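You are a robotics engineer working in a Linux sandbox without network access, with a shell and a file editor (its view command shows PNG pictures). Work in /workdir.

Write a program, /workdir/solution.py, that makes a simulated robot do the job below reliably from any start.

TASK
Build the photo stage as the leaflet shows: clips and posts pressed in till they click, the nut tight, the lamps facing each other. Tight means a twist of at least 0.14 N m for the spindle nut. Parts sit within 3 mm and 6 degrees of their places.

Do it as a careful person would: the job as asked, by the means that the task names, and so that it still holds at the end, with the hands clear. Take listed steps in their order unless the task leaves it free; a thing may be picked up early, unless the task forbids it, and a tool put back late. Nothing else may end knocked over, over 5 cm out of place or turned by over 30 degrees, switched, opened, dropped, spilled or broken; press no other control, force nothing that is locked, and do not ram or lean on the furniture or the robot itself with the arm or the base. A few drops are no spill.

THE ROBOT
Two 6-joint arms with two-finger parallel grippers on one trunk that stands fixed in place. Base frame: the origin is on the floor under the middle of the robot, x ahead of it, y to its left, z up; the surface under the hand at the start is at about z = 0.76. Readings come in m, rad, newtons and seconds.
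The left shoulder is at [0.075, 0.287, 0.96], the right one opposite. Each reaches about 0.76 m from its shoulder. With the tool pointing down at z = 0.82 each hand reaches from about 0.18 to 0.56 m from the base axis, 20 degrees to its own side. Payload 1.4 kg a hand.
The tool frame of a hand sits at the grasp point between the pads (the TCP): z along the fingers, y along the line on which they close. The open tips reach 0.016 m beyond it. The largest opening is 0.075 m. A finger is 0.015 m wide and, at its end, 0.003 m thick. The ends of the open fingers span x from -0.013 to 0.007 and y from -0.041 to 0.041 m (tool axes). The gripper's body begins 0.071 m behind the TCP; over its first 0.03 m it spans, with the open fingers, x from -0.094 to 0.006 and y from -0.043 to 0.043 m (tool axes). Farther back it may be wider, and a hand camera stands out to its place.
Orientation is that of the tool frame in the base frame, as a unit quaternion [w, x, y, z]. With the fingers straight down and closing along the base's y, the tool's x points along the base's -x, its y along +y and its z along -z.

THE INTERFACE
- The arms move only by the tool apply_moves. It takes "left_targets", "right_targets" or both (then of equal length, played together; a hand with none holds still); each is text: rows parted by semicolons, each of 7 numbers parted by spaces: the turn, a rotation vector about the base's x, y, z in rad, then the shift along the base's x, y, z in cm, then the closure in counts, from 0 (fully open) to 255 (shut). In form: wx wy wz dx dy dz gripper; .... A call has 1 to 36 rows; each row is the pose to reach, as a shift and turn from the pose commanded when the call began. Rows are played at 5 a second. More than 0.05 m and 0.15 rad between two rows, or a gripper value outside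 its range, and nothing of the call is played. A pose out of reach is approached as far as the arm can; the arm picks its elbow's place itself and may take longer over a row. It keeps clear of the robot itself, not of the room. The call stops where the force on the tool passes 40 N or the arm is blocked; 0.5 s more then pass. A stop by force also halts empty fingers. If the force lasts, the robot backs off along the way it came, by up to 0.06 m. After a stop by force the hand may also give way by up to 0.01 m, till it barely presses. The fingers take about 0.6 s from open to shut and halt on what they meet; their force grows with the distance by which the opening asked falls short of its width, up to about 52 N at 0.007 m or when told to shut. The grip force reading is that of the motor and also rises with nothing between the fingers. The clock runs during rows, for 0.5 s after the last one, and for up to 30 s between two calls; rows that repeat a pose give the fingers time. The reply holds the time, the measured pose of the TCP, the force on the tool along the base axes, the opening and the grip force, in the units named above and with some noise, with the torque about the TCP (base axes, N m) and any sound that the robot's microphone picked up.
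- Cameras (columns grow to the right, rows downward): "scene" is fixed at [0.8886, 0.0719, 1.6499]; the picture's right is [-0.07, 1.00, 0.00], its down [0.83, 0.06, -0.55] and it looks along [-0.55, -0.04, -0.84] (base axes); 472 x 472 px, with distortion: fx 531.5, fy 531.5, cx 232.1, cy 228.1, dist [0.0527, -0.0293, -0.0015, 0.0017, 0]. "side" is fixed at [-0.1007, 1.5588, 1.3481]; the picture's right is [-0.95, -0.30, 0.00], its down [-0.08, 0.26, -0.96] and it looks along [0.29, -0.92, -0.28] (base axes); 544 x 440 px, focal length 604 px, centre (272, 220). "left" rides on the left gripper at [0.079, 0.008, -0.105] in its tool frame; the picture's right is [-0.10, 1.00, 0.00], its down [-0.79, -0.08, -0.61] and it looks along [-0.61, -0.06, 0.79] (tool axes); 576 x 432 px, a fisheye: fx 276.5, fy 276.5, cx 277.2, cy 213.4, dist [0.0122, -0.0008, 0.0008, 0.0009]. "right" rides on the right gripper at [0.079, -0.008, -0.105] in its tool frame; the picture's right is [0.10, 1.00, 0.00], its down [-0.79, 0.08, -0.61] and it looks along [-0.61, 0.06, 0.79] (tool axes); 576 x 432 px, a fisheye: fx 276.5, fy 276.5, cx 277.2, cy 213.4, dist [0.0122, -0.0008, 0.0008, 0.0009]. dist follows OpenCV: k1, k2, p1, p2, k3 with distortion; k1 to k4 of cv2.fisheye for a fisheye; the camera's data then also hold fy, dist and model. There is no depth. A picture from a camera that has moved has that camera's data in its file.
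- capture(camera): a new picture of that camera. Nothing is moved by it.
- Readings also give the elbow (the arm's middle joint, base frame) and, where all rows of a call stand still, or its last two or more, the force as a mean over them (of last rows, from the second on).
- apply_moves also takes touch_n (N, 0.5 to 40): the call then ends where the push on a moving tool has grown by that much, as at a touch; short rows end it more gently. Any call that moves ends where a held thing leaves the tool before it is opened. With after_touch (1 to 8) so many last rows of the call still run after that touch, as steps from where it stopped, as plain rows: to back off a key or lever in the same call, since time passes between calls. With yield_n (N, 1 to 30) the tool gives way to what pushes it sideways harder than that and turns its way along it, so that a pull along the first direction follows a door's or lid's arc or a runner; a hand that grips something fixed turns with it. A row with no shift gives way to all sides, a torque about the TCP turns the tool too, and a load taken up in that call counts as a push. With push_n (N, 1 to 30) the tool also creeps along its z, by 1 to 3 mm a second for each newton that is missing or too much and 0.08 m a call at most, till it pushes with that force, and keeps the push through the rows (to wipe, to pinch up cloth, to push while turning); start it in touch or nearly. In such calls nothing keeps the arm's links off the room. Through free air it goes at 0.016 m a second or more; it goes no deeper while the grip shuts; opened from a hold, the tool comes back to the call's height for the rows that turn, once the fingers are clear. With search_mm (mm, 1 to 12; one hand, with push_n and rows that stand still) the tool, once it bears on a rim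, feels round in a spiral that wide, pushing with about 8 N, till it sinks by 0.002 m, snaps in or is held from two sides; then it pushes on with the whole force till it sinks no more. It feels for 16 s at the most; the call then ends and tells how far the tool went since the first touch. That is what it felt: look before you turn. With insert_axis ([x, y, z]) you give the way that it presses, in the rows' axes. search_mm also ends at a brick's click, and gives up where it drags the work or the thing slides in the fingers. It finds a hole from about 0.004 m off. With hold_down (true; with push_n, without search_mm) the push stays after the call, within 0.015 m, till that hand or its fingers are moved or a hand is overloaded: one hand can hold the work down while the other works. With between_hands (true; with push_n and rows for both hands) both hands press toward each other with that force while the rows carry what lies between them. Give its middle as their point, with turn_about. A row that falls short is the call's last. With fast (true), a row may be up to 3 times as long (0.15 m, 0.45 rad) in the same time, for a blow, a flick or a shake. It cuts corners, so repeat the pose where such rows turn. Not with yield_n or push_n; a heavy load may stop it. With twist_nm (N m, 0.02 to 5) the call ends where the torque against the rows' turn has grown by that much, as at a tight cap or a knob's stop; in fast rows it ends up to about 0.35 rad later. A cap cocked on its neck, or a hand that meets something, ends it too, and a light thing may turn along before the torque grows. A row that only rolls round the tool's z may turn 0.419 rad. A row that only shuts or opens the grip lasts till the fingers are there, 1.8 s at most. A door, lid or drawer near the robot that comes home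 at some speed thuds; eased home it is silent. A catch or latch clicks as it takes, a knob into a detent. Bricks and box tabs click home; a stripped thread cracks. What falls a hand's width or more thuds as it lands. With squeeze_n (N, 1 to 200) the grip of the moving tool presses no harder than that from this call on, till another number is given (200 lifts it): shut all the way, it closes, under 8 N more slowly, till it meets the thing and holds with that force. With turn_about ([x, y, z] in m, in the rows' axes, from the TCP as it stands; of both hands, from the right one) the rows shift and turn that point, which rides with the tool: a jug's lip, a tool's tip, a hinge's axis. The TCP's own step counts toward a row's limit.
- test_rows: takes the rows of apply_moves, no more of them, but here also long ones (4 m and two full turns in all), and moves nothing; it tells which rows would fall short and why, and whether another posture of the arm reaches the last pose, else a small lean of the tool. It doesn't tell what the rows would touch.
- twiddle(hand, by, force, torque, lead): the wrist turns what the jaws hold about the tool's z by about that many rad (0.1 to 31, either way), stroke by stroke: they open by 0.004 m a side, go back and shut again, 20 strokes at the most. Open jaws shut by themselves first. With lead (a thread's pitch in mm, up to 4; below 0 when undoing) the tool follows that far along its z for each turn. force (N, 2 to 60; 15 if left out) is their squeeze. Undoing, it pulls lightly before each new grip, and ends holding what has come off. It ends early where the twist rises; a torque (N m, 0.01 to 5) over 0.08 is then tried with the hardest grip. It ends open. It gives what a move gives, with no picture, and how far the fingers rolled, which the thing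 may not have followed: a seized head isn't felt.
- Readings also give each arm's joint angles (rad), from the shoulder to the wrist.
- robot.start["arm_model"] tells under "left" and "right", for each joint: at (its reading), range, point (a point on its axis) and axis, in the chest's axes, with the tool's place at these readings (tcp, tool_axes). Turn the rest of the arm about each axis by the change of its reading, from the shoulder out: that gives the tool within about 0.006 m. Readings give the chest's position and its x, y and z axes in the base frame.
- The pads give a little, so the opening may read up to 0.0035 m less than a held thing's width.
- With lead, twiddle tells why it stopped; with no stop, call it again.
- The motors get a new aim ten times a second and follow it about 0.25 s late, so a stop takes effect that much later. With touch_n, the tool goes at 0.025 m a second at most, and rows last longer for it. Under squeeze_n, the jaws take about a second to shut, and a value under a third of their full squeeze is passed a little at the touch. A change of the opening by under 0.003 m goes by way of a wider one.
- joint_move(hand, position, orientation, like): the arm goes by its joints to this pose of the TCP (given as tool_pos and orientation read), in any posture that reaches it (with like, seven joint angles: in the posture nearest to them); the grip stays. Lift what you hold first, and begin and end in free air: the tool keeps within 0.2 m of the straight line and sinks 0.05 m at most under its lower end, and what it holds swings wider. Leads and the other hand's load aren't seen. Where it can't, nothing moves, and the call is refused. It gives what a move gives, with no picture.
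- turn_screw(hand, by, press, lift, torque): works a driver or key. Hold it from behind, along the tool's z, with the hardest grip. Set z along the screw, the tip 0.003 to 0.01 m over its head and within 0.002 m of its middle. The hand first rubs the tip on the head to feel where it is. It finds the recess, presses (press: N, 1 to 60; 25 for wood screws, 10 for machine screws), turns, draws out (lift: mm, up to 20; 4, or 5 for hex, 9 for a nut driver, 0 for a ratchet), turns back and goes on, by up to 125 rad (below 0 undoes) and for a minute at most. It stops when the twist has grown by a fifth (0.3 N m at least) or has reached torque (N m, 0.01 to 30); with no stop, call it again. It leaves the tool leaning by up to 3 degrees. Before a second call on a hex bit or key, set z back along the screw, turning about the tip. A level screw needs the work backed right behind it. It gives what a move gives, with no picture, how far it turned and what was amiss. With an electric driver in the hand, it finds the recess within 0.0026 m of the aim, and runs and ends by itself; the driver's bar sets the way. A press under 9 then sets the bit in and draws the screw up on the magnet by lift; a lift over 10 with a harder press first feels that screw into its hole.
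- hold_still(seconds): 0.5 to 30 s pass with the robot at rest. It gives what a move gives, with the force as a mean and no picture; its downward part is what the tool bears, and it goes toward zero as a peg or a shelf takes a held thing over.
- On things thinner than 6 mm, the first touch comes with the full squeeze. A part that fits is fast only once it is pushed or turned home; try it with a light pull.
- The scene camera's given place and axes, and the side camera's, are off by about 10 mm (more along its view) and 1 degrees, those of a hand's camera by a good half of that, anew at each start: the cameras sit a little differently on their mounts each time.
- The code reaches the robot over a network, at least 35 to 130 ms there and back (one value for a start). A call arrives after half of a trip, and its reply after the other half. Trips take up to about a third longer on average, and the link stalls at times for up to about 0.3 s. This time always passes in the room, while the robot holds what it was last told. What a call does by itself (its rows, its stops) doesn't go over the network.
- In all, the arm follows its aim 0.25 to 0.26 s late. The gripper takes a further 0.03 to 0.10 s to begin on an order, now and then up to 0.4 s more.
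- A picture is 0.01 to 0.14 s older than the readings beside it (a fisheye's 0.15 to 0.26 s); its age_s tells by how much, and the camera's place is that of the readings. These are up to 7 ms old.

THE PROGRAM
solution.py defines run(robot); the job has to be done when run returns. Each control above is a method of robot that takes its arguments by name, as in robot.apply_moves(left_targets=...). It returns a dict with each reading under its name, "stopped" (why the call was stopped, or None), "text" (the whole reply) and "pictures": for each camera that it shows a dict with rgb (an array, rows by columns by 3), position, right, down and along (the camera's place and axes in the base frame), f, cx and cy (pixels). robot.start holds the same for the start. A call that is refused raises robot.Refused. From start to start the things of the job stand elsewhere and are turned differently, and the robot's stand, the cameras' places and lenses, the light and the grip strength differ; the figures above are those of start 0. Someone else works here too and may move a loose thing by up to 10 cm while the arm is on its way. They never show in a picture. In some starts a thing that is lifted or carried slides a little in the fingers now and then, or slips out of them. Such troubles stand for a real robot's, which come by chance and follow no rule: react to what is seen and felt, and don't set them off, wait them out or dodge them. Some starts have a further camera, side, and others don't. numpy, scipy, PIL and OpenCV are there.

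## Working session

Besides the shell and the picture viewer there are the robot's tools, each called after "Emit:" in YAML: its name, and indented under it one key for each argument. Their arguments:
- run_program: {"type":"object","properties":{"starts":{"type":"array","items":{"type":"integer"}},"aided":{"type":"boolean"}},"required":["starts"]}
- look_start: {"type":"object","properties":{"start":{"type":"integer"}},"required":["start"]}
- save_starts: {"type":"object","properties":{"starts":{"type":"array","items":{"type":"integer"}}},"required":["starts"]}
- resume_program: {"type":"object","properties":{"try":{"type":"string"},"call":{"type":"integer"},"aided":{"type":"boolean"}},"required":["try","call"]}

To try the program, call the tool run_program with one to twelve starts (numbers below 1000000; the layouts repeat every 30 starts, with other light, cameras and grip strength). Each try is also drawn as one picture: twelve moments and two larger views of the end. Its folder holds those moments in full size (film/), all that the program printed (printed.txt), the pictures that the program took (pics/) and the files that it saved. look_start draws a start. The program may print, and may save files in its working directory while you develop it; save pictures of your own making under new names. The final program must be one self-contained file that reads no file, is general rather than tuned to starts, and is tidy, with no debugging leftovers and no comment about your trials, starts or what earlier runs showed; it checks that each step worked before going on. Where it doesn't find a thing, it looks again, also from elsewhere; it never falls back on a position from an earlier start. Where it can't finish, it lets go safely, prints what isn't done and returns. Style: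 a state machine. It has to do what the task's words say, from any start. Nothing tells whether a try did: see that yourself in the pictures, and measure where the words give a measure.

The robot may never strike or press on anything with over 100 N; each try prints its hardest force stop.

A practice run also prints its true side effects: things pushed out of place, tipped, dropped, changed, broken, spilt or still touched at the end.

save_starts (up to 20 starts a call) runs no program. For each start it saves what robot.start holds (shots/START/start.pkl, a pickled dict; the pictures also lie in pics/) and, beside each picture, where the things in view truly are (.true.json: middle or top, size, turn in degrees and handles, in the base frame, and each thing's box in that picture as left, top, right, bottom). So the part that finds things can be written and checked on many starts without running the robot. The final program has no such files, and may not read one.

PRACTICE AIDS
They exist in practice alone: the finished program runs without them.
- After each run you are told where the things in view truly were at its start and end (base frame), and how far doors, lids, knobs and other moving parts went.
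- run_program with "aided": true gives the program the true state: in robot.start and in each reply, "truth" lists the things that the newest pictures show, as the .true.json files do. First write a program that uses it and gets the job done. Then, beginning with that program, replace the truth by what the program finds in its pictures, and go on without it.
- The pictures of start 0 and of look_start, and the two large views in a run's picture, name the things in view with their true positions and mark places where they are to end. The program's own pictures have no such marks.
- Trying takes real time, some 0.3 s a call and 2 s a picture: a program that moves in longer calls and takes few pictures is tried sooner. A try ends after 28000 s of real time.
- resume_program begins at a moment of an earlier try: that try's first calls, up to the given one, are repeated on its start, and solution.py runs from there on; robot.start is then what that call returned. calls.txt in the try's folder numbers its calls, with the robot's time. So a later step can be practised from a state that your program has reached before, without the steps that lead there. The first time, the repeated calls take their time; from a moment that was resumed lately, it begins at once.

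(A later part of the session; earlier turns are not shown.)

```bash
cd /workdir && cat fake.py src/rec.py src/state.py mkres.py lg.py
```

```text
"""rough stand-in for the robot, for dry runs"""
import numpy as np,pickle,json,sys,time,os,cv2
import solution as Z
from mont import load
def truth(s):
    T={}
    for c in ['scene','left','right','side']:
        try: d=json.load(open(f'/workdir/shots/{s}/pics/000_{c}.true.json'))
        except: continue
        for t in d['things']: T[(t['name'],tuple(t['centre']))]=t
    return list(T.values())
KIND={'bearing ring':'ring','white platter':'platter','spindle nut':'nut','red plinth':'plinth','lamp post':'post','yellow card clip':'clip','lamp head':'lamp','orange filter':'orange','blue filter':'blue','green backdrop':'backdrop'}
def true_pose(t):
    n=KIND[t['name']];K=Z.KINDS[n];yaw=np.radians(t['yaw'])
    if n=='clip' and t['tilt']>60:
        return Z.pose(Z.rz(yaw),t['centre'][:2]+[t['foot_top_z'][0]])@K.rests[2 if t['foot_top_z'][1]-t['foot_top_z'][0]>.0225 else 1]
    return Z.pose(Z.rz(yaw),t['centre'][:2]+[max(t['foot_top_z'][0],Z.BOARD if t['tilt']>3 else 0)])
class Fake:
    class Refused(Exception): pass
    def __init__(s,n):
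        s.start=load(n); tr=s.start['truth']=truth(n); s.t=0; s.rng=np.random.default_rng(n); s.npic=0; s.text=''
        s.q={h:Z.joints_of(h,s.start[h+'_joint angles']) for h in Z.HANDS}; s.aim=dict(s.q); s.w={h:.075 for h in Z.HANDS}
        s.off={h:s.rng.normal(0,.02,6) for h in Z.HANDS}; s.held={h:None for h in Z.HANDS}
        b=[t for t in tr if t['name']=='stage base'][0]; s.B=Z.pose(Z.rz(np.radians(b['yaw']+90)),b['centre'][:2]+[.788])
        b=[t for t in tr if 'backdrop' in t['name']][0]; K=Z.pose(Z.rz(np.radians(b['yaw'])),b['centre'][:2]+[Z.BOARD])@Z.pose(None,[-.055,-.293,0])
        s.things=[['base',s.B],['board',K]]+[[KIND[t['name']],true_pose(t)] for t in tr if t['name'] in KIND]
        s.steps=Z.leaflet_steps(); s.rays={}
        for st in s.steps: st.P=(st.host.P if st.host else s.B)@st.seat
    def tool(s,h,q=None): return Z.forward(h,(s.q[h] if q is None else q)+s.off[h])
    def reply(s):
        r=dict(stopped=None,time=s.t,pictures={},text=s.text); s.text=''
        for h in Z.HANDS:
            band=Z.FRICTION; lag=s.aim[h]-s.q[h]; play=np.clip(lag/np.array([0.005, 0.025, 0.02, 0.02, 0.012, 0.012]),-1,1)
            q=s.q[h]-Z.ARM_ERRORS[Z.GIVE]*Z.weight_torque(h,s.q[h])-Z.ARM_ERRORS[Z.PLAY]*play
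            T=Z.forward(h,q);x,y,z,w=Z.Rotation.from_matrix(T[:3,:3]).as_quat();k=Z.SIDE[h]
            r.update({h+'_tool_pos':T[:3,3],h+'_orientation':[w,x,y,z],h+'_width':s.w[h]-.001*(s.held[h] is not None),h+'_wrist_force':[0,0,0],h+'_ft_torque':[0,0,0],h+'_finger_force':0,h+'_joint angles':[-k*q[0],q[1],0,q[2],q[3],k*q[4]+np.pi/2,k*q[5]]})
        return r
    def joint_move(s,hand,position,orientation):
        w,x,y,z=orientation; s.aim[hand]=Z.inverse(hand,Z.pose(Z.Rotation.from_quat([x,y,z,w]).as_matrix(),position)); return s.reply()
    def hold_still(s,seconds): s.t+=seconds; return s.reply()
    def twiddle(s,**k): r=s.reply(); r['stopped']='twist'; return r
    def move(s,h):
        q=s.q[h]; shift=Z.ARM_ERRORS[Z.GIVE]*Z.weight_torque(h,q); a=s.aim[h]+shift
        ahead,back=Z.FRICTION+Z.FRICTION_PER_NM*np.abs(Z.weight_torque(h,q))+np.abs(Z.ARM_ERRORS[Z.PLAY]); n=s.rng.normal(0,1,6)*[.0013,.0023,.0033,.003,.002,.002]
        new=np.where(a-q>ahead*1.12,a-ahead+n,np.where(q-a>back*1.12,a+back+n,q))
        if s.held[h]:
            th,G=s.held[h]; P=s.tool(h)@G; N=s.tool(h,new)@G
            for st in s.steps:
                if st.name!=th[0]: continue
                d=P[:3,3]-st.P[:3,3]; e=N[:3,3]-st.P[:3,3]; low=st.entry if st.name=='nut' and 0 else 0
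                if np.linalg.norm(d[:2])<.008 and -.003<d[2]<st.entry+.02:
                    if d[2]>st.entry+1e-5 and e[2]<st.entry: new=q+(new-q)*(d[2]-st.entry)/(d[2]-e[2])
                    elif d[2]<st.entry+1e-5:
                        J=Z.jacobian(h,q+s.off[h]); way=np.linalg.solve(J,[0,0,0,0,0,-1.]); f=way@(Z.STIFFNESS*(a-q)); fr=np.abs(way)@(Z.STIFFNESS*(ahead if f>0 else back))*.8
                        dz=np.sign(f)*max(abs(f)-fr,0)/(way@(Z.STIFFNESS*way))
                        if np.linalg.norm(d[:2])>.0013 and d[2]>st.entry-.0005:
                            if e[2]<d[2]: new=q
                        else:
                            if f-fr>12 and d[2]<.001 and st.fix=='click' and not hasattr(st,'clicked'): s.text+='a click'; st.clicked=1
                            new=q+way*min(dz,d[2])+np.linalg.solve(J,np.r_[0,0,0,-d[:2],0])
        def low(q):
            T=s.tool(h,q); z=Z.apply(T,[(x,y,.016) for x in(-.006,.0063) for y in (-.01,.01)])[:,2].min()
            if s.held[h]: z=min(z,Z.apply(T@s.held[h][1],Z.KINDS[s.held[h][0][0]].skin)[:,2].min())
            return z
        if low(new)<.7655 and low(new)<low(q): new=q+(new-q)*np.clip((low(q)-.7655)/(low(q)-low(new)),0,1)
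        s.q[h]=new
        if s.held[h]: s.held[h][0][1]=s.tool(h)@s.held[h][1]
    def grip(s,h,w):
        T=s.tool(h)
        if s.held[h]:
            if w>s.w[h]+.001: s.held[h]=None; s.w[h]=w
            return
        if w<s.w[h]:
            for th in s.things[2:]:
                K=Z.KINDS[th[0]]; G=Z.inv(T)@th[1]; ys=np.linspace(-s.w[h]/2,s.w[h]/2,151); P=np.array([(x,y,z) for x in(-.003,.003) for z in(.004,.009,.014) for y in ys])
                ins=np.min([so.depth(Z.apply(Z.inv(G),P)) for so in K.solids],0)<0
                if ins.any() and np.ptp(P[ins,1])>w:
                    s.w[h]=np.ptp(P[ins,1])+.0005; G[1,3]-=(P[ins,1].max()+P[ins,1].min())/2; s.held[h]=(th,G); return
        s.w[h]=w
    def apply_moves(s,**k):
        for h in Z.HANDS:
            if h+'_targets' in k:
                rows=np.array([r.split() for r in k[h+'_targets'].split(';')],float); A=Z.forward(h,s.aim[h]); last=A; s.t+=.2*len(rows)+.5; assert len(rows)<=36
                for r in rows:
                    T=Z.nudged(A,r[:6]*[1,1,1,.01,.01,.01]); g=Z.gap(T,last); last=T; assert g[0]<.05 and g[1]<.15
                    s.aim[h]=Z.inverse(h,T); s.move(h); s.grip(h,.075*(1-r[6]/255))
        return s.reply()
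    def capture(s,camera):
        p=dict(s.start['pictures'][camera]); v=Z.View(p); s.npic+=1
        cam=s.tool(camera)@Z.MOUNTS[camera] if camera in Z.HANDS else v.T
        if camera not in s.rays: s.rays[camera]=v.bearing(np.stack(np.meshgrid(np.arange(v.w),np.arange(v.h)),-1).reshape(-1,2))
        bodies=[([Z.box('finger',(190,1200),(-900,900),(700,760))],np.eye(4))]+[(Z.KINDS[n].solids,T) for n,T in s.things]+[(Z.finger_solids(round(s.w[h]*1000)),s.tool(h)) for h in Z.HANDS]
        d,paint,nrm,which=Z.cast(bodies,cam[:3,3],s.rays[camera]@cam[:3,:3].T)
        im=Z.PAINT_RGB[paint]*(0.7+0.3*nrm@Z.unit([.3,.2,1]))[:,None]; im[which==0]=(70,55,45); im[which<0]=170
        p['rgb']=cv2.GaussianBlur(im.reshape(v.h,v.w,3),(0,0),.8).clip(0,255).astype(np.uint8)
        if os.environ.get('PICS'): cv2.imwrite('/workdir/pics/%03d.png'%s.npic,p['rgb'][...,::-1])
        r=dict(pictures={camera:p}); return r
if __name__=='__main__':
    Z.World.check_mount=lambda s,v:True
    f=Fake(int(sys.argv[1])); t0=time.time()
    Z.run(f); print('robot time',round(f.t),'pictures',f.npic,'cpu',round(time.time()-t0))
    for st in f.steps:
        c=[T for n,T in f.things if n==st.name]; T=min(c,key=lambda T:Z.gap(T,st.P)[0]); print(st.title,round(Z.gap(T,st.P)[0]*1000,1),end='; ')


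# ---- dev only
import pickle,time,traceback
class Rec:
    def __init__(s,robot):
        s.r=robot; s.start=robot.start; s.Refused=robot.Refused; s.log=[]; s.n=0; s.t0=time.time()
    def __getattr__(s,name):
        f=getattr(s.r,name)
        def call(**kw):
            try: r=f(**kw)
            except s.Refused as e:
                print('REFUSED',name,e); raise
            s.n+=1
            k={a:b for a,b in r.items() if a!='pictures'}
            k['pictures']={c:{a:b for a,b in p.items() if a!='rgb'} for c,p in r.get('pictures',{}).items()}
            s.log.append(dict(n=s.n,name=name,kw=kw,reply=k))
            if r.get('stopped') or any('reach' in a for a in r): print(s.n,'STOP',r.get('stopped'),[a for a in r if 'reach' in a])
            return r
        return call
    def note(s,**kw): s.log.append(dict(n=s.n,name='note',**kw))
    def save(s): pickle.dump(s.log,open('log.pkl','wb')); print('calls',s.n,'wall',round(time.time()-s.t0))
_send=Arm.send
def send(self,aims,grip=None,**o):
    q0=self.q; r=_send(self,aims,grip,**o)
    if isinstance(self.robot,Rec): self.robot.note(kind='send',hand=self.hand,q0=q0,q=self.q,aim=self.aim,rows=len(aims),width=self.width,f=self.reply[self.hand+'_wrist_force'],t=self.reply[self.hand+'_ft_torque'])
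    return r
Arm.send=send
_look=Body.look
def look(self,hand,tag=None):
    v=_look(self,hand); w=self.world
    if isinstance(self.robot,Rec):
        v.n=self.robot.n
        self.robot.note(kind='look',hand=hand,tag=tag or getattr(self,'tag',None),cam=w.camera(hand),tools={h:w.tool(h) for h in HANDS},
          arms={h:{k:x for k,x in a.__dict__.items() if k not in('robot','reply','mate')} for h,a in self.arms.items()},errors=copy.deepcopy(w.errors),P=w.P.astype(np.float32),
          things=[(t.name,t.found,t.parent if not isinstance(t.parent,Thing) else w.things.index(t.parent),t.T.copy(),w.pose(t)) for t in w.things])
    return v
Body.look=look

import base64,zlib
STATE=pickle.loads(zlib.decompress(base64.b64decode(b'eJzsnVdUVNu6rcmooCCgAqKYUAlVMxZBUFQEc0QxC6IomMWMCQQkKGJAVDBgRqiqGQuzmBAxoYKCijmBuMScw12d83Dvw32h7U27Ptz5cNpu7ayz1zw1B2OM//97/3q00WZvQ73aZ3la57UmYZGRsyPnpeE/G80ImzI/bW3zWQtmzlmiDJ40OzJMOXPBjPkREyMjJy5JW2seHBk2afasefMjF0yan7Ypba1x7T+ZttZ01uT/+Uc2pfXXi0/z0w9NS0gblta5v37/9vFp4aZrjSfPXzInDP8nBlM805IS/+d/a7hW3ydt0KBB/f78+9T+j/5689NCk3ra6uvpebMXn9g9TMxfUc7/6dsmxndY6vhO7c2X5N85Jo1aeG6H70QXY4+VppG+X0wZzv76Rt/463kdFEFDfB9dT3O/MXSgr1P5gjMlXcf50lvt/aTVS331Fh8L6x+1zHduK7rnnvjlvnpUzNbwvLB8g38czvbUjMtn3o5q4NK+a/71o/tefPzul1+dcX1SWt85+eMGPjz/JnFs/pgbkwbsGb80X6+N9u2GX5vzg2yMPyc17O573shq48Eno/LHWHl3Hf0rLH/tk7udpd1z8xcuG9/bo2tcvk+3yC87L4Xn721VLP20mJqveHBR2FQxzXfVGL/cJt+W58/7vsN91bmJ+VPOZG5++SskPyyr1d7nb0J8c+6UeVvNdMrfNKXZ167Ui1NtDU9czf/T0Dft319orXFkxNTw+WnhJuEN8YOHm/2fP7f1//yAX4eO/b7+0BzfQ5Hrpa2He+ZT7YuL35lE5RsHL27c+I/Gd0UvnxHxt9T5mz6WrbEiN/n+PPTu5sDQIb73Wh38NW9mb9+dM7VP1dNDfBvlCQ6j/v0BZ9espz/Li32fZ3+3eZSwzDdQPjVLnDUp3+2TXrbV68D8tT1mOXgWBeRPXNMojn2jyI8w5if2GhqSP9Xk4i8Pdmx+gPubpT9mjvflJ/u9/XUjOf90wtO+MxpIp/p2PK95/GCy79Fu2WcDPGbnH/J99kJ9MyE/a+vtf96cXug7ro3B7uDt03x79P4ysIW7l2/M8xcjNi6J8DX4tnf5ocMhvsU+8SVrw+zz+z+Y1rbFD4N8y6U93uQdu3mquqCPYlTww1NZq/Iyxp9+e2qo3aueJVc1p/ADLlirP+T/8utl9c9anRZu+e8iZf/3Ig23+b8tUb31+nrjPpd7jDIskTtE/9ZNn6nvPoiN1J3gy3QtW+8kz3WhmC7MM+ki5yyPaGYvZ2cb0/aNZzOXQlvIs67YsxmWjWVa/ZvpZ71fqrknqoj7d+WPrc/nfZ38KK8svVr+PKE7+27GUom5vJJdvGuhWN5dyexjzZklHQ8z0s9YOl3ylMOvP5e4rrek3+MGMXPz8zzyu7Kq8JaP5KBle+mVB4/KOwdWqfB3nrrUXiILnUUhJJjWr/GWvN3sxTu+c6UlQ4fTWZ4t6A9jYiVT4jNtU/KAjj09XKUJNVV1PmPmsbzJ0TwbRTjzPna0HKQfyXyctVj2XOQlthO7SymnXahJ+jVERB9rMiRrLnXAvzuVSmVSw8dYUONv3hNmLUmUpgwp9Hg/38x9xXjK3dcyWNSr49P59geJWcMxHTJPkSqPeCq1TTEV/9OFqOt/T30/OaMasNLiaKmJqkrwnrJd9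GodxT8uuk7X978Xay8oI9qz17mEw2Nid+WNfp4mdco30W3MMiCH72mSd5XbKp8b2Vv29tCobFY7sgm3+uia+YYytgMOyc5xFazK9oNMS2HC6lmBh8XTKw9n7lPkdTZt5d561Hz3W7+OqSLXnWALA7JUU5/GSCXWOWyjnrFM1KyDKpMekiqzfR/2GWWlckyj5D8NTOQWTmzew98rxQapFsyUexOlsesN6YUTcyS85+qWC/gx7g+IxhXzBU5fT5zZvJuScc4mL09uKHzq8Zzjku5Q7i/SqSUj9fmqe9vpN58rpdV+r6WanhcZOyZNmuF1jwr+wQkFZz9RZo2+E6c3XyIHNBpNqjdeIY5G/VJ2GD+cK3nTmKtSmXOzyxO0gbvvM/OtDeWLz73yGm/qojI8PVPX1oau8/qruTtG7n5tkO7egNfk3dSWks1tmbaxjNf+97/kf/bMdl6vOmatZnVzU6Riv2w+0MqL2Rm7g6nvfy/2Pay9R5+TPEe3sjoyuUkg2+i6wDYq6Mcb+LdVRYesyJvW87xqYct1qsEGIxj9eXaqUSNmsvE3EnSPBu1Raa+l60zdrOWjWz/qBjum6u6fi3XPtsnWjb5y1z0ob5HOpulc1VrVJp2Xcbz4vWKM3GPYIPmfgEDdiwURuo79x8mXHS5JLVK+iLGx6eIRpY88oc9u1rCLufxo5CZpXmFL0W6ARe1vsDetqzhwagq/oKJUqGw2Wpz3xlDgPqwU718LFmb3WUaZrR9OVrZ/QPEWH0nXlGVi4z2ZzJo561R7Byawu349p78VMUKOC0GameQI9NmB/I7XXvwk3S1ydnN98uzNHKLzp/vcyDgfImr5PWLhlv6Eoclrcf6HnYzp6cbylohtqvLnk9jBE7tIdf19036bsZZ7Ktk77iyZ3qE5UyOeEq846qj//pf8z57DB2hdaYd5qsaD7BjziXlMQpaT1u3zwzr//1vXB2du7b7379orbmHraWWxRHc/aBmriWhCvl27nh3zYib7veacbtqPUFZMmCi12tdILi6PlatIY1X/Lxd0/nFB7IgZE5lvxUbuN90MVdmXnulGWS6X4nuZH97X5Lh8atVyXdvsNvL1hFTmvfEeaZeLwDxuncS8OjJb7po9WJr6kZD1ipzYuDapUlFTC/e5w4bIBx1UTOPF1Yz27GD6rPur2jPgTwNbuo1+K3JGcTP63L1Y+vgYgUwZ14YW+u6lLFuaCK0XvxMO72sqluwx4jdeG8Ge8RrCLn3fSXdmaow8KDCXER3MhIDli6jVJl78z+wAIsziFxf28APf1ZDgC2QPrqykAdmwQUPtZKOpXJei19p7i9qz3/xmsfOaN3VPyOd1T1c0U80MPFzn/eB7TBPRY4AZ634jnBt+xEncmmdOM9Ir8r//Jf+zZ/OzrfJzsyid2cz99LdJkdLcqZniSrv29X7+4r6HMxf7HtbetQ5h7jHsObniQGvO4fFIaWXWQsbrnYnKY4cslR4IIu+lu7IH7p9j7bLuSde+t2eZ6XPYUfn5zDGPazrXxp3d2yf3Ygu9w+kQowT2zLh/2PzdbeXufb6yh5/J9NnZFxg/B3dS6j5DrvTSYx0C/NiBLn2Z3yfmMJ+HJUiM23od480yT18+EmdWGUnBC+fSL8wO1v4NJvAewrLsJ8q83KXCoZ9NxJmLS7iNi17zl5O+8l0rFGTn06uoO0W3qR1lL7nbZU0ZU7290tt/fKV+FpfYrSYDuLId5vQ7J63QuKAZfaaqhkj4/pOccG8UGRd9idgRuJRwnLib2/zhmjb53V6tmcZSW9bkKuMeJktBMzN1qq472ZQQCyprb+86r7/1+8YySqdoqeXMcdyzXRl85QQH3mp2/79u/2PuaNgL+13lqOrNokfn99TEpd58QUZqne8bdX1Qa+C+hzMX+x7W3qiUOR6VpqTg72PD7H4ziG0/2VY1NTVW7n/1pPTH9QSj3pTDVpxfJ5RZDWNLL0yWhxKEnD0pj332yi4vYF8Jm7m6repj8RG53fKzjOPJ8//WFg/d+5NHpP3TAlVLO+6ip53x1s34oM9GLWmqi/2uZlYXbWKIvaek0WsOuJ/b10760KSj2Cx6HWPdIFlqNeo4i/d8ucuEzKNO8YsNG9NObTKobadM+IjLHYTTRyRq6V4t9+zECnGlQAv9HqyjvJe4siPWtWfvNFircnYSdQbmu+lbZ12lm8siaK/8bhK5wFDoQ9iKL4fP4AdlVXIry/25l8ZryZAppuSxG17kkRY5xGHXW+LGPomMlVZyN8p9JneSTVXnZ17g6vr77tttw34xspZt1tdwfS9cFtqExQkpy43qfV+p62P1oyO9b/MS+XpeZ2nSto7S9A+J7G2FS73f/1DnotbAfQ9nLvY9rD1lnKHKxFmtnEaM0nQsf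koExnqQH9O+aPevuEX+cdjOXRpymXDWPiTafqD45dJm/ryPGz92Jsc9vJjAxQ0K0h6fYUM42UXwvZiD3IMJkfyJGFr7Mbold3XLbWVIU09yyi89rl3IZyLih5V2cW8TLVn2WeH8qAP5adQKYs3JN9pOMUu0X66tz9Xdm+2G97w0prXmZ2H/3C4dL6oLnvfV/DPjYa4f3V/jq+yu7vDQz01PULs2vW+s2Ltpj+veramasOUBiqA53qTRyCdE54rbiiCjbTnmuuxc25VGavdWBTkLczcecs/iXafbVLmsvZTn0iqgNOdxyVXnhSZbXfQDmrrofeM0VTYxbv+s7ETKg5qRl5JZMqC4l6auv+/SeGsuZ2SJUqdwdP0+KsQt8cdat7CGCer//pf8z56LVu34QUU7OYe0aoX/4MvaRU0dlXprTinr+9+LHgvqXNQauO/hzMW+h7W3bFMzNvRXBn1g135GtaOKObW0hdBw9Wd6qquNdEOmGGr/HGmC3UkpmIkX29iHSMd3WcqxdqZs2CtJ2iINkTuvT5V62Xdg5mYkSeoyI06xMVFMJDuJDRQ6qc2Fk9J+uZ1Y8FgQq88raPXQhkyH1FbstW/FlGPxJqHxg6/a52e2c8fbx9WeVeXZCVyMv602++MM7cvyHO5J6TLt8T0XuAkH+irWKY4rG15dxCV9yiRidh9TBn8rpTSvk6lu/k/oI0nXqH0bCIpe/YArHOZGrDcy5C8N/6PR+3RJu3kJo4hceNFt0cwQRae2+m4HFhoojFdHK7r3feOm130+5cR4UT2Xt2NtnRPFO7/imBu6pnU+N8svRNL5zu6MpfzJbcWABpTU7C7/PT6D/+9/yf/wUYyTKiKcmaiSIOr2uLWU03t74fuWS0J9/2vR30OPBXUuag3c93DmYt/D2ht8tbtq3aQsecIjVtqh347acfUstaf4FvWl8TfGNcSAGdNsLN2vehsdszOK+ZFSQyvaSeLEAXFM5fj50mqfPUzehwvC9KXHmfnadOGNYTQ9Ocef/v7Ukqywr6TD9YrF96lWYo1uFH15Q7q40SpLsK/SF/3/0VIu77cIh/uZkCccr9b+BjsavFX0HNheWTL1Ete4YX++cPRExSjpJEF/c+B67zbh1sQ1JGPLBpC2TmrtrIJfQsNpFSIRykqvNlfQXKWlqFj2jAi9Y8ybjDcjz75LVM51qVRGc42V1Xu+K9adb66YE+avGbllpSYhZ7HmzKyT6iPGZsKHEkPJxKSXuHK/rVThVUQXX0que92QNpVv/stILLZIVJy+ynF/bC4qT82a+tfVHyaNJzPcmBvCgQEegqPhUmHTplt81Ia29X5PQG8Z/T30WFDnotbAfQ9nLvY9rL13fXl3f+NmbAfuHmXQ4jk9UnjM9OwaKQ8OtlJtDhSoIzHG8m2nh/Ku3Z0k0/LO8olnvVjLFu3ZtmJv9t3vT1JZkzlsfJsqUo+0Y8KDOzIhky4xW63OM0G3j1PiPz7SUtcdzPcTLRi3ygbsvneGVOsV1kKM/QhhRXAutXLV7to78PeiM1rbEReUeUn6fNKbAu78xG9qz90blPd/jOF2GvOK6uyWpGFgH9LBypd7knicMj10< truncated 20516 characters >0zNW7jZ6lc9OcSslOoyyoPr8MJ0Csx7ccLCbwc8FwxQcSbD8wFMD0wpcIbBdwNcA4wA588j6Rt4yMm+RO4rsR+TvIQMNOVTIAvqax9Ktjxy5BOgNR38ueiTRp4Zxol8Dnnn4luEdhX8PHir4WOAlwH0u7tRwr4GzZZzv4YwF+1zsNfC+hzUX8x5qb3WsTP74czzfyGU8nTpsJ38x/iMf23cdofM6zq14tpbM5bP4jSNuUoVlUzTJ9+8IzsMDKbJWbKXXI6/nPsrEjsdIVd3yjJev50j3NaBUG/s6f3f3v7bHNVS/ZencbOsUtsXUTKn2p9uq7kMtqnyflJjtRgdYDKRG6C5Robde8EOvD6Ae9BnPe6by7qtmyaTRXG3iUZSK6NWkCTux6VIpmPXghoPdDH4uGKbgSILlB54amFbgCoHtAr4GGAfImUfWN/KWkXmL3FFkPyJ/DxloyKFCFhDyWJCJgVwC9IajPxc9khgneoXQrwHPPHzL8I7CvwcPFXws8BLgPhd3arjXwNkyzvdwxoJ9LvYaeN/Dmot5D7U3uMsM2cXUE5TrSTO6b/sTpHxAlupC+mRStiKHNP7y3mr302jef+E+asSsnrR2K0Gfenm20uvmBz9H1Ztey4meAxLciucNlgzqsSqj/X2z787/kmeTQG7vtYeI+jBOpVhXKn1UGK2sc2tZlf+djKhWTipXniIn2Vej2hiT/KLofLJ7aik3zvahW/j045LHaRXSScn5Uo+CXGk+c0vSv2TwV2Y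9uOFgN4OfC4YpOJJg+YGnBqYVuEJgu4CvAcYBcuaR9Y28ZWTeIncU2Y/I30MGGnKokAWEPBZkYiCXAL3h6M/FONGnhl4h9GvAMw/fMryj8O/BQwUfC7wEuM/FnRruNXC2jPM9nLFgn4u9Bt73sOZi3kPtGY8p8GzYczu/NPMdWb3mB6KrxwLeouMmLmS/OzU4diSfWSCVlMoWUPej+1G9VjWudP1x+lvKK9UeS9fGb3ctOhrnfuiQRYaspcb1n/8m/54+HphAZC2KJk5Wa6uMvNtKusXJTJk2tEmV19+YTjZUVuRH4vD5dDJX68VtCpxNzivswCXk73GbMSFYuuyovfR8Q4LYJelM5LXYKWl1sA2xOD1WCmY9uOFgN4OfC4YpOJJg+YGnBqYVuEJgu4CvAcYBcuaR9Y28ZWTeIncU2Y/I30MGGnKokAWEPBZkYiCXAL3hGCd6JNGnhl4h9GvAMw/fMryj8O/BQwUfC7wEuM/FnRruNXC2jPM9nLFgn4u9Bt73sOZi3kPtlc8s8FwbPoLLWDKeqtNkK2F1p4zNEBjq4A/RHNEsi7wf3pA6nNuTitl3qtLfx46mZ5S+Xpul/hM2ut6YOdR9xsvb6VkbfnL757/Jv6cOvV2J1vO8iEkNjJTHBusk74uslQfSGlb5e2pw6hTaeUgfzuVVEXflQk3KMWQr96BGAtXE/2J6y2bVJJNDO6h6NujK9ruVxFo8PK/sPWSD+xjvbsSgrT8SYNaDGw52M/i5YJiCIwmWH3hqYFqBKwS2C/gaYBwgZx5Z38hbRuYtckeR/Yj8PWSgIYcKWUDIY0EmBnIJME7056JHEn1q6BVCvwY88/AtwzsK/x48VPCxwEuA+1zcqeFeA2fLON/DGQv2udhr4H0Pay7mPdRetcACz/ClVuTW1x6sWf2e3BWdQGZPGuPeoes2epDOjttety2/xT6/0vV37FhAuq8fyVpaXXc1Nf+c4Vi0wb19jfHf3fpr0tKIOzK8p+qy3SnJLD8zlfznhZI3PUdX+TnRjg7t6AtPanP9F/mQ5jXN2VUvzrDBo8yo4gunXXdMry7tv2aeqr5HHXa1fxK7yEedsWxMTSJyV3siJ1gnfXH/kQrMenDDwW4GPxcMU3AkwfIDTw1MK3CFwHYBXwOMA+TMI+sbecvIvEXuKLIfkb+HDDTkUCELCHksyMTAONEbjv5c9EiiTw29QujXgGcevmV4R+Hfg4cKPhZ4CXCfizs13GvgbBnnezhjwT4Xew2872HNxbyH2utcPUdO++wnhnXYJ8mrH8A9fZRHPN02jo5a5Ui9cfxA/LTQotK+gSbOC91XTtKr5t9869r7aseM2Bh3980XX393859N2kaWXR0s9QmfL2ncX+5uZq53T5AkVrlPbDm9gX7oUYuLjLpOjjQZzcU/28buK/CmppuudauxOFoamz5TtaZJSzZ7SB7btMbhdNslsUTYtdXE/eXHpF23tmRfLuooAbMe3HCwm8HPBcMUHEmw/MBTA9MKXCGwXcDXAOMAOfPI+kbeMjJvkTuK7Efk7yEDDTlUyAJCHgvGiVwC9IajPxc9kuhTQ68Q+jXgmYdvGd5R+PfgoYKPBV4C3OfiTg33Gjhbxvkezliwz8VeA+97WHMx76H2rn7KlienZEmqCdXZftH72J2FWXRj6XpqzZJX5LONnSo9/22NaerWbWqR6qz5ELc72UMyJg3v7Z7kEPHdzX8F8bfZxBwXwmXLAYmFarakcZ7O/Qa3qcrrr88gK3pSYSw7fU1XsvWJMtZSZc1m1k8nq/nXdWvX+YkkZ+JBpc+UZSq1qi1bP806fZxNhXR/uAXxLJmRxrRdpwpT1JPsyauuBLMe3HCwm8HPBcMUHEmw/MBTA9MKXCGwXcDXAOMAOfPI+kbeMjJvkTuK7Efk7yEDDTlUyALCOJGJgVwC9IajPxc9kuhTQ68Q+jXgmYdvGd5R+PfgoYKPBV4C3OfiTg33Gjhbxvkezliwz8VeA+97WHMx76H2iprnyAd5t2b93k1jW7Zzp9eNtaK2nZ5GuselVvp9aEPOFbdXmW1VaV3yXffEHUxvX5jl9tn1wXc3/x1934lNKFkqfdnOVeKQZSw57t3I/W7bS1X+dzLk/HUhcGuRzNi0TH19hpP8Sp3Tsr3ul9RG7ziVUbsIOrOGpeC7uC/j8Uohu5Z4kDqxsTmjm2PJtCvZIny6pmBqXlinNl7uRtunXpODWQ9uONjN4OeCYQqOJFh+4KmBaQWuENgu4GuAcYCceWR9I28ZmbfIHUX2I/L3kIGGHCqME3ksyMRALgF6w9Gfix5J9KmhVwj9GvDMw7cM7yj8e/BQwccCLwHuc3GnhnsNnC3jfA9nLNjnYq+B9z2suZj3UHu9nNp5fNx9U/Bh62kWupa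S7ZqYyTbr6Er7QX4tLhIUdqF02XJBOqhcIAYPHsPueaf/7s7/KrrsY+RZmUz+1a28ZFYwV/NpGPfY4kKV+w8mzorTRNgYayNebJa985so9wzValZ2ipM9tJ0vaSHzpl9cMNaM6CgXfF74MEuMrPnPpnMEy8nb1eywRPpuUBjTfPNK9a0BOsFReZnp9qy+B5j14IaD3Qx+Lhim4EiC5QeeGphW4AqB7QK+BhgHyJlH1jfylpF5i9xRZD8ifw8ZaBgnsoCQx4JMDOQSoDcc/bnokUSfGnqF0K8Bzzx8y/COwr8HDxV8LPAS4D4Xd2q418DZMs73cMaCfS72Gnjfw5qLeQ+1x3742cN8tq0m61o/jbNZE+ZtcWml+48WEBd5hwlG6uHFJZLivcWSs00+EaPTC767+zch6TDt8iFQ/aZWJvf2kIkQdnssGdHrapXX36ieeV7H73vvMcuurZ1qX9ez34QNunqsxvPXeS0p36jmclPT9upV6+/LzvkmaTtb9lAPHJgon3mntzzysam8Z/Zx9RN9nCbU6426JPimR7n0sW5HcsYeMOvBDQe7GfxcMEzBkQTLDzw1MK3AFQLbBXwNMA6QM4+sb+QtI/MWuaPIfkT+HsaJHCpkASGPBZkYyCVAbzj6c9EjiT419AqhXwOeefiW4R2Ffw8eKvhY4CXAfS7u1HCvgbNlnO/hjAX7XOw18L6HNRfzHmqvcMVHr9K7Dz2iH/f1nBJFVnr+U6ifMvlCuebM4nBqtMNSIaeYod8sL//ucvV8suS6Bm9myxorHGXOPZ4JO1yf8/rxdaqc//Y8wtKzdnJrjzVj1nnE6nmdR5vNcpOMe1ptdzvKwTVOPe8XB82OfCNt4zW3NbXS0+nF52Nk9z7myK5PiaS3u27WbF+zmim7M546fydb26J6suxgUY5HUH3Hr8x6cMO/spv5A2owTMGRBMsPPDUwrcAVAtsFfA0wDpAzj6xv5C0j8xa5o8h+xDiRgYYcKmQBIY8FmRjIJUBvOPpz0SOJPjX0CqFfA555+JbhHYV/Dx4q+FjgJcB9Lu7UcK/x9Ww5vCGFMxbsc7HXwPse1lzMe6i9ts1tPV9/cJNfnRpb6fo7Nq6d2jNrobpsG00e7fic3VniR5kydb87/6nV+2nMJvUuWVwtDW/hPogJVXejB6YGVHn++NwhtKdx9gRd4f0R8rtz7TwSg63ollozj/x4OXX14yLZDe8TzOQ+lPz85S2yZmkbaG2XPbIG9x+qV61LVVuVs7IfT2RoVN1C6F6567Ufz5rpiIkmupWtVnm8exynBbMe3HCwm8HPBcMUHEmw/MBTA9MKXCGwXcDXAOMAOfPI+kbeMjJvkTuKcSJ/DxloyKFCFhDyWJCJgVwC9IajPxc9kuhTQ68Q+jXgmYdvGd5R+PfgoYKPBV4C3OfiTg33Gjhbxvkezliwz8VeA+97WHMx76H22rg19DxNz6q0/3n3TSfm1/vvmbljG5L2FqeonLPJfIdq+d+d/z6gZYQm7aS5zO1tMl1EbKODAk3Vgfmbqrz+FNbD1M1sGXWPkNaaCYF7ZanbOsqOTjjG+Z9tryrQ1aXP5sdT5cEz6NJwE+bJ9Etkg4vptM5xDvP5cyA9LjeT6r9Dww/3XkT1rnNJ433+ubptGx919aD+zNnAGjLLrTk0mPXghoPdDH4uGKbgSILlB54amFbgCoHtAr4GGAfImUfWN/KWv2XeIvsR+XvIQEMOFbKAkMeCTAzkEqA3HP256JFEnxp6hdCvAc88fMvwjsK/Bw8VfCzwEuA+F3dquNfA2TLO93DGgn0u9hp438Oai3kPtVf0RFXp9chOPpI3c5rLh/rpMzr7kWwH68fSvsF+353/OW58HO3Fp9JT24/kerbZybWqW8geOTz9u/s7+bfr9vgAT0OPQdS/W2INijK05lTc9zL0GET9u3XQa7GYyy/KoBJrUJShZeqfU+XntKJE/ZG+7ElaGXoMov7dEmtQlKFlpdsi1qAog2rGKXfxfVCUQSXWoChDS9wX/7lcLr/QlF8bpE35ZCmvmF9HnbQ9SLZ9q618dowNV3gsnDFKGc33i8xUH8hxkgWrXHmXuD5q58+BQocAP5rYvpoOv/+WbrdQIfhOnyjrENRco3K1li085sdR1UupLs1smNwFtOxqbjm1L3W1kJZai76pzhSGRjbz2OkYqdlaVF9T2iSIPPwqWHPraXv1gV/LmLcPNnJg1oMbDnYz+LkYJziSYPmBpwamFbhCYLuArwHGAXLmkfWNvGVk3iJ3FNmPyN9DBhpyqJAFhDwWZGIglwC94ejPRY8k+tTQK4R+DXjm4VuGdxT+PXio4GOBl6Cyz/eXyEZeAzc7a0cRezXBQfcYG5d6mksXM767utzjYsR0H0DKNOsa8xk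To6mBTn2opd51qtz/IlvKydqd6a6zTiuVewVYyokW0Zo3Jjba9P4XCL2rp8z+o4l6qZ+/ptDjB+ZtUhI9f24Wk8AXq6f+FMREdSAY35QlmvqzkoXGsjT1sX3nZTduHZWNGb5QUz2DVUf0SZO9M4nR3DJLlVU/Zsvs7pnM3Fm7UZhvVkuzOTbG41FQmWbT5F2yNxPXC719BjAT757RjKbt6U6cngSzHtxwsJsxTjBMwZEEyw88NTCtwBUC2wV8DTAOkDOPrG/kLSPzFrmjyH5E/h4y0JBDhSwg5LEgEwO5BOgNR38ueiTRp4ZeIfRrwDMP3zK8o/DvwUMFH0tlny9q7xNbx+vyaSPZ+N1HZL6PX6tvBDho/vlv8u9p5tzpsrtt4jW+aSOE9Qu2UROen6Pmv3St8vxJ5w2HqOsBZdRVTznlWRDGNZowmLNNKud0Ukd3a+0ryVmrOOnTrjG8Knw5V091R7K46JUq0HUX2/lMDPHzp0Oqz9Ma8Z+WH2CvaOL4U1schOajFnOh3te5qOwAds2TndLxR/eSIybbEJsfm7LR3c2Vp/SrVZ2VBex0p0LyQocC1bjh7bl+e08SnrbpZFiLoVSn2YMI/chSVSuHaiow68ENxzjBzwXDFBxJsPzAUwPTClwhsF3A1wDjADnzyPpG3jIyb5E7iuxH5O8hAw05VMgCQh4LMjGQS4DecPTnokcSfWroFUK/Bjzz8C3DOwr/HjxUlX2+mPdQezU0W1rpajDkMtd33LBT3HeXv6ar+1BybFAm6bf3mpuT0UzppYqnSkc7syofp4dXDH1teSPNamd7WZ/MFup7W9bznY+dFCoGBEvmBtSks09zXI9Ow/hXbcdRGcowssD9OHXkeTi//IdIsn9NK2q9n4tAx3GcPFXDvxoQT5sb/0K39xgnHNzegJ51pQ3ddVkWfxM5QTciyYmeFBU9dDg3Y0gKPaisjizA1FSYEaKmVzQp5OeeDmdXJUwULpSlkaYdfmXvEj9y/rdefGXWY5xgN4OfC4YpOJJg+YGnBqYVuEJgu4CvAcYBcuaR9Y28ZWTeIncU2Y/I30MGGnKokAWEPBZkYiCXAL3h6M9FjyT61NArhH4NeObhW4Z3FP69yj5frLmY91B7D33dGe7RWWr266vfnf8+aE09+t3cY/zil7W4n4+sJ/xr7yXmkJoq9ykub3qWtr2sZcrVh9Rr99RiSoc25puGLhLi3idINHbX+M+2x4mPc6bxm7bUEza/7CGdvGYVlTKxF/WKKCJ6NAzlNh5xoM/0fiHNc4zhnteMoZ/1ixWWdO9K1c87yJvHhvHWDxL4i7H3uePqm0S8Sxi35VQ8efHMBnXpaZn6aQ9bbn2TTN5qch6d/MqYXk/Y0aM2z2ct1OeVXN4NYtUUDVvKXPqaOQVuONjN4OeCYQqOJFh+4KmBaQWuENgu4GuAcYCceWR9I28ZmbfIHUX2I/L3kIGGHCpkASGPBZkYyCVAbzj6c9EjiT419AqhXwOe+a++ZevHlZ4P8L6HNRfzHmrPft4Chh4aWWkfdVVrcdP2/JO6sfxlq6GEsr8Rm2WazDL23lWePxnzwY20tY5hTznqaJnmEVVvUlc6McqECTWPVVbErOcPTRxNDTWyEHq65FOTgo8R3uQoyknTjG5QZs5+5k5RC3Ky2Z+t+km2W26nEl1LOIeL3aimkaP4dOlmclH1OEofsIQKKVpENfKcyfr5DCYnZ3finKrNZuLmpvAl9xsKZOMtxN1CE6rjhYaMc3YxPdv/M1H3fKzyanuBHZy3khVccr4+AzDrwQ0Huxn8XDBMwZEEyw88NTCtwBUC2wV8DTAOkDOPrG/kLSPzFrmjyH5E/h4y0JBDhSwg5LEgEwO5BOgNR38ueiTRp4ZeIfRrwDP/3/iWsdfA+x7WXMx7qD2md5/vbv+xb3Mn6ueQGEoRRLPVPmYSXcihSouAiu+uT0/UPyN+qEkbQ49B1L9bYg2KMrSsdFtaG3oMov7d0n2yF/tJRBlUYg2KMrTq7y0Qa1CUQRXleUF8HxRlUIk1KMrQEvfFogwtcU8iytASa1CUoZU3caDY4y7KoBLzZkQZWmINijK0xH2xKENL3JOIMrTEGhRlaB30Wiw39BhE/bsl3tWJMrTEGhRlaIn7YlGGlrgnEWVoiTUoytAS74tFGVriXZ0oQ0usQVGGlrgvFmVoiXsSUYaWWIOiDC3xvliUoXVi1MCfDD0GUf9uiTUoytAS98WiDC1xTyLK0BJrUJSh1Xl0msHui9MH1JRPck3y2LuD0a26t1Yru6qS13v/I3O8XnPeSDpYY1p7pKyRnYU89E01raI1R+1f56O52KCUvtkrV4jWt5Etif3IlNefqp41c6i2sWUn7dqWrbSWxjvojOp7qGaDwjxO/tJ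cU3qnj0dcoq96+8QecuL2QMYu7ormcVITrYnJUtm50E/CwrEx6uBnDdSpo3/UjZa95t0+nafCC9cKT6e0ZGJ6BHxltdhumEou9RxHZi3qyOc+XMemT/lE3FviQREfrfjtc3VSyucJVWN0FLnq5/r8dJ8QYbXVS+FuW0bbr8hDXlDhytlOPUHv0joL+/tepTNy15C2xzVUnk0C+fHABKJDb1fCpKURZ5O2kS2Iv80efd+JreiyjxGSDtM+WXKd1ftpTEDLCE3c+LhKcxPAFQLbBXwNMA6QM4+s73/+m/x7Ct3Vynssc8iTbpbndbIeq+1nulJ3L9+4yutSMzNas89GKb/oPNXjvmWk7tgv7trtq2Zpu5/YzN0Y4yrjBhUIk7u81owKbaNtaHNDuOvbR+adG6GJrNVc46bkNO/qLNF2jtigNo0L0flk+ulCtMUyT/KqrF+LWzJLJk3T9UuRaM+t064NKNZUa9FWo57TSrMyfYyWvjRQvjl9J3PotLHa3sOccS42p0tWB8la9Y1nTrerEB4sqK2uN30bz1jv+fqdzxs0g39xZQXboIWEz91tJchdOnLy3AW8RXwg97K7H1nsU4+cMP0ANTs0iowu2c7Mq+CER90Pyvz1z+lpDesLD901/OyR78kS9gj/pH8x229ZOre91x4ia1E00XqeF3FkeE8VuzpYmpjjQiSULJXKszIZlw+B6gZvZss2qXfJ0k6ay7z41ErXH5hW4AqB7QK+BhgHyJn/57/JvyfU3j0F4W2lcvBakerpyRW5yJ1tJXuq+r9bx+OhoJuSqKndvYHMcsIvTOTjVepze1w0jVMeSyMv9KN3BHgJ9v0KhAO+FbTXdT07fq4j3WfsdW5xg2LSVe8qlCmNhU6K0dTyLn7MpeodmX0XaGblj7Fk4eEAPmh9Pw074jE1/y6n6WK7g5LfXK4+W1iNzxhwija9aMGMezNKqPuuFfWptDXlNqycnBhhI+OsgkifN3U5+bIgMsavJn+2ocvX73xYXJwqd6a/qvtAW6JXaXnGlGPlyrehUnZG4B3pDrfNrr23H2Uf2pcp79f+ID0RUo/kh+8hkw7aMj3W1VbXcmKli879wi1SmZMtD6u53BqzVbOtU9ioD+NUJ6u1VU5qYKS8bHdK4hM+X+Ky5YDkZTtXSf7VrfybWplcY4WjLK6Whnd7m0xPbT+y0vwF8NTAtAJXCGwX8DXAOPjnv8m/J8x7qL1HOU1au7V8Tx9oGS3r/EBa5fytn0ZtVJ/128XXCtkjezciXOPl8pwese5HTYceJ9nLgxNoR+PZQl6rpupZ6/urt68w4VuYxgiRChuhf1KqYPnzHaGh40b1kMmHKQfrtprza0w0c22zmT3TffmzE7S03RqZ2mZYGTPerpOGv/cz49XiqbDWso/aP/SF0OVdDVr1YAmtzm4uZPst5RpH7eaXbborxPNj6JNns/m2dzX8y8YPJK+mHv36nW+wcuQmDfdXtcqtw52Zs4yrY3dZVar34mp0SWJXFnckRjQaTdSa4kVW9BwoPd2xLT+s7BKva+rK5NZ/TO9NOMN52d8nOkcOZie7HyXop82VLaZmShXrSqWRd1tJjw3WSWb5maka95e7W6hmSxyyjCWSWcHc20MmgnOPZ4KF+yCmiNhG92yzs9L1B5YfeGpgWoErBLYL+Br//Df594Q1F/Meaq9fQT2PhTMXy/ShI3VV/d/1/iGSD6znLYtNbcFOGb1BHTL7J37cizj5jLqORIvnDYXk5Eu8vWq/YNRuoNDX2ZnMaepHzvWzoW5uKOEWmAVS/mWj6Ddf1upM5530rAZrhUcNi4X59nHCnSHz6YufljNB4xKFz43j5NeZbkK9dKnM3juDH/XoHH+NK+Sb9WH5K00f8gFdllGfr2hJsoefwNf242vv3U9eVHLkdHYBt3d57Ne1an+jO1LbvbTyXi0PovRaZ+JC3XjJDxnXpPZ2GdIXy+uq9JZN2KN1OrA3NlpL21kw5IobBeSL583oSb3vClc6xLPPMz+xT3wbEeUDLDkiJV2p/em26lFhtHKLk5nyfZG1Uv7zQomZud69cZ7O/bh3I/eaT8O4sNtjyR2uz/lQdTc6KNBU3apuYaXnLXAkwfIDTw1MK3CFwHb557/Jvye872HNxbyH2iu0U8gctxZXOSex+MQ5ZvPCTTLJ61uaeQ2cmNz1y9WXpW4yo6WHiIo1+ULkimaMS89rzOqUl0zbjj7Uh3qrmRv9s6i7plm0PuMDv7LbZuHCjsPCurE76XNhvdRub66pr2TKmHf328scGsTSo1ZayB4HmsiO749RVwSE0HbNFsj6CqV0tR/SGKdLtupDY3fRq1PjhNoD29I7dB+Z2WRNYUGxA+V3NYVK2+LCb2zW/ev6u9tqHDE1rpvyId+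MNCqpSXYLWSHpt3EyobyXR1Qk/sD6jnvHFqmUrLmFI3Flmj+9Lb4Z3bPkCl1cGqPm9/lRH3Ka8k+auZLq7lJ+y5iDqu5DLbg6t5ap0oY2UR1Ia6h803O0NEGSKLnBbZLcbXvJ/bHFBSqi11VKP76ObGBqgBCYv0k4cnh6pd/bwDAFRxIsP/DUwLT6HrlC2GvgfQ9rLuY91N6niGzRRy3KoBI9rKIMLbEGRRla4n2xKENLvKsTZWiJNSjK0BJ91KIMLXFPIsrQEmtQlKEl7otFGVrinkSUoSXWoChDS9wXizK0xD2JKENLrEFRhpa4LxZlaIl7ElGGlliDogwtcV8sytAS9ySiDC2xBkUZWuK+WJShJe5JRBlaYg2KMrSwL15lVes//yMlImV4gmlE2JiJo6emDElxcUkwGR4yNTQlrnuYaZh5V6OYlDDL2JTeKS5dq3U16WqyOCXMZolfdNexay6Ffy5XGJ0xdvl8OFbhxOd2k3nbKtpF12jyevd1RbBtoqzicKx+2YD7m/A556PhMZJ+bfV15+WYezjN1q97cCfTf6udXvX8SFCaf1vFQ8s7Rz9/+dzpvNKxk7wfKv74F3iqwKgjUlwSagyfFBI+8k8GO8DIOrPzlx8+zD11xofP8YpaDxqHTc12UiQdf7x3/+Urivcb2bnvP8frle+SDuJzJSZ7NxcpzfUVdHG1k5aRevlATbbykpP+waPeEb9srak4nO77DoOdHWt31XNh6V8erEn4l4ecEtfV6I8G++3/9L9/TMXcsQcikuP0//uH/7Wv/K9/7ttgzSaPD4mICA3/s/Gu18Uv+/TlYUR5pf10pE51vfbco6RYz0D9gSVlquLMOP3bKZuktwuqKRR5C6/goS3YEHhp/iBv/cNZZ5Y71aAUU0K88lZ5BipWnHoSfWmgt6L+CG4Uft7ZFacHKviFf/nhmk4eP2ZiRNiflMIvvod6LOx8U5/x8I3ZFqpM/60U1tjM6Negz2nF9Rn3Lb78u2Kv/50gfO5bKXQO0NL5My/pE2pm654Y/aDY0aYwLyGr8W+l4NtuycGo4X+9FGoODxkxbmT4pMn/ZelWT+lqZ73h+u+W7tCiG+fNAs4rfq90Ezc/9/WtTOmOD5nwZ2M9FHFjfYymTPH8jW63Tbcbvz3bWu8enAiOPa+4mbtN9+XfFa9PfN6Ez30b60EhZn+zrlr9LPWQ+GY5TfQPbp/vsPn9/3226zJiUjpXYqymk8JDJo7+sxns955sMNF0mP761d99shMcu+xf61Twu5OC/FyUab2/PtqwwX88zNKkRHpY80f6OmZXvAbMuPPbMLclOsnr51xQnD7Vqu2Xf9cb/Zgpw+e+DfNqwzl9p+Vd0X+wcr6dfs1B4dooy/7XbU3134bZ6OGCdZ96VaIAho+f9t8+0qZN33df+fD3H2mjxeke3vb5v/tIu+040MehEgVgPHFaREpcmPEfjXU++Ytd5ooSRdR2+pecjSWKGcTrezMdVfrI6GzzOW2C9YMiW7AnUksU7WKPWCu2lOizbkbzdosS9QPynH6uneykd+44QDH29G59mm/y5D55m/WfVh6cf+dZub78dTmbdCf5rz/XEePH/Nkflsdadeubz8sVHZvsur2kQvnbH1a33GubJt0pVrxpd8c5vkKpUCsfKfC5b8/VJHlZ9v3SAr13u3cd+wc56QfmTT9o36jOb8+1dh/Z08y/XgNhC/94mEZDHplV6/ZEn3x+rE1Z8sXfhjnoeOzApKg7igXx46y+/Ltig/2gOvjct2GyjyVBu2vm6OXdnMmuR50VxfFFzvJpOW2/DVNndNL0cGVKdfKkqRF/8kh9/lOi+m8l+22stuu7Pp1046bif0pUX/g/JfttrIsOHDYbYpKnL/1Pif5Wst/GOmVc73OrNvz1R7ryvxumQ3hw590Xf3+Yk+T+ytItJ393mNVterRf+ZeHGZpgEhI+YWpK1JcBG0dh9RoVPmZExJhJE1P+38FX72r6n8EHL8puY3uqYq6ie8iMexPORiuGmO4dpZ0Rrrj8qGS+y5lVimHRNgWmRSmKil5J29JbJinCh3qMPKyLVAieg95r1dGK0+3bNDa1i1XMv/y4phO7RpEgezNFZb5C8Sa9It3tTdLXwSUYh4yZ8P8ZhWnM1zFQq0aoeq/NeKCPXLrnfKxpuWJOzwdE0IVfFZENBnbY5/9CcaPnpt1t3VT6xLOcZ7bsmf7rzzQZHf7lb7Lr5wSTqdPCv0x608Ic8Ktv/6Nf1u7Ylc4Oa6IUSzZ4DWkYOk/R5YP57l1XohTjHgQNX9QpWbHbyoZ6emaFwnP4Jjvac7lC18bCvHNIlMJf/8NsIWeRIuzjEruBl+Yo7Hy6npu6IFnR/cRqzcrgFYqGOw/Yb+j4n182LOP3f9F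PDr++tFx+X7+x9YhR0+cf1p+XuTavq69Q2F8V8kMaPVeonDX1OFOV4m1OU/Nqrdn//Dz1l1c7Tdy0aQk1QmdGhIekdJ9G/B8LygcN')))

def restore(S):
    w=S.world; w.errors=STATE['errors']
    for n,found,parent,T in STATE['things'][len(w.things):]: w.add(n)
    for t,(n,found,parent,T) in zip(w.things,STATE['things']): t.found,t.T,t.parent=found,T,w.things[parent] if isinstance(parent,int) else parent
    w.P=STATE['P'].astype(float)
    for h,a in S.arms.items(): a.__dict__.update(STATE['arms'][h]); a.read(S.robot.start); w.seen_at[h]=a.q
"""python mkres.py RUN n : state at look note n -> src/state.py"""
from lg import *
import base64,zlib
L=getlog(sys.argv[1]); e=[e for e in L if e.get('kind')=='look' and e['n']==int(sys.argv[2])][0]
d=dict(errors=e['errors'],P=e['P'],things=[t[:4] for t in e['things']],arms={h:{k:a[k] for k in('friction','aim','grip','sure')} for h,a in e['arms'].items()},extra=e.get('extra'))
open('src/state.py','w').write("\nimport base64,zlib\nSTATE=pickle.loads(zlib.decompress(base64.b64decode(%r)))\n"%base64.b64encode(zlib.compress(pickle.dumps(d)))+'''
def restore(S):
    w=S.world; w.errors=STATE['errors']
    for n,found,parent,T in STATE['things'][len(w.things):]: w.add(n)
    for t,(n,found,parent,T) in zip(w.things,STATE['things']): t.found,t.T,t.parent=found,T,w.things[parent] if isinstance(parent,int) else parent
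    w.P=STATE['P'].astype(float)
    for h,a in S.arms.items(): a.__dict__.update(STATE['arms'][h]); a.read(S.robot.start); w.seen_at[h]=a.q
''')
print([(t[0],t[2]) for t in e['things']])
from dev import *
def getlog(run):
    L=pickle.load(open(f'/workdir/runs/{run}/log.pkl','rb'))
    return L
def looks(run,L=None):
    L=L or getlog(run);out=[]
    caps={e['n']:e for e in L if e['name']=='capture'}
    files=sorted(f for f in glob.glob(f'/workdir/runs/{run}/pics/*.png') if not os.path.basename(f).startswith('000'))
    files.sort(key=lambda f:int(os.path.basename(f).split('_')[0]))
    for e,f in zip([e for e in L if e.get('kind')=='look'],files):
        p=dict(caps[e['n']]['reply']['pictures'][e['hand']]);p['rgb']=cv2.imread(f)[...,::-1].copy();e['view']=View(p);e['view'].hand=e['hand'];e['file']=f;e['truth']=caps[e['n']]['reply'].get('truth');out.append(e)
    return out
```

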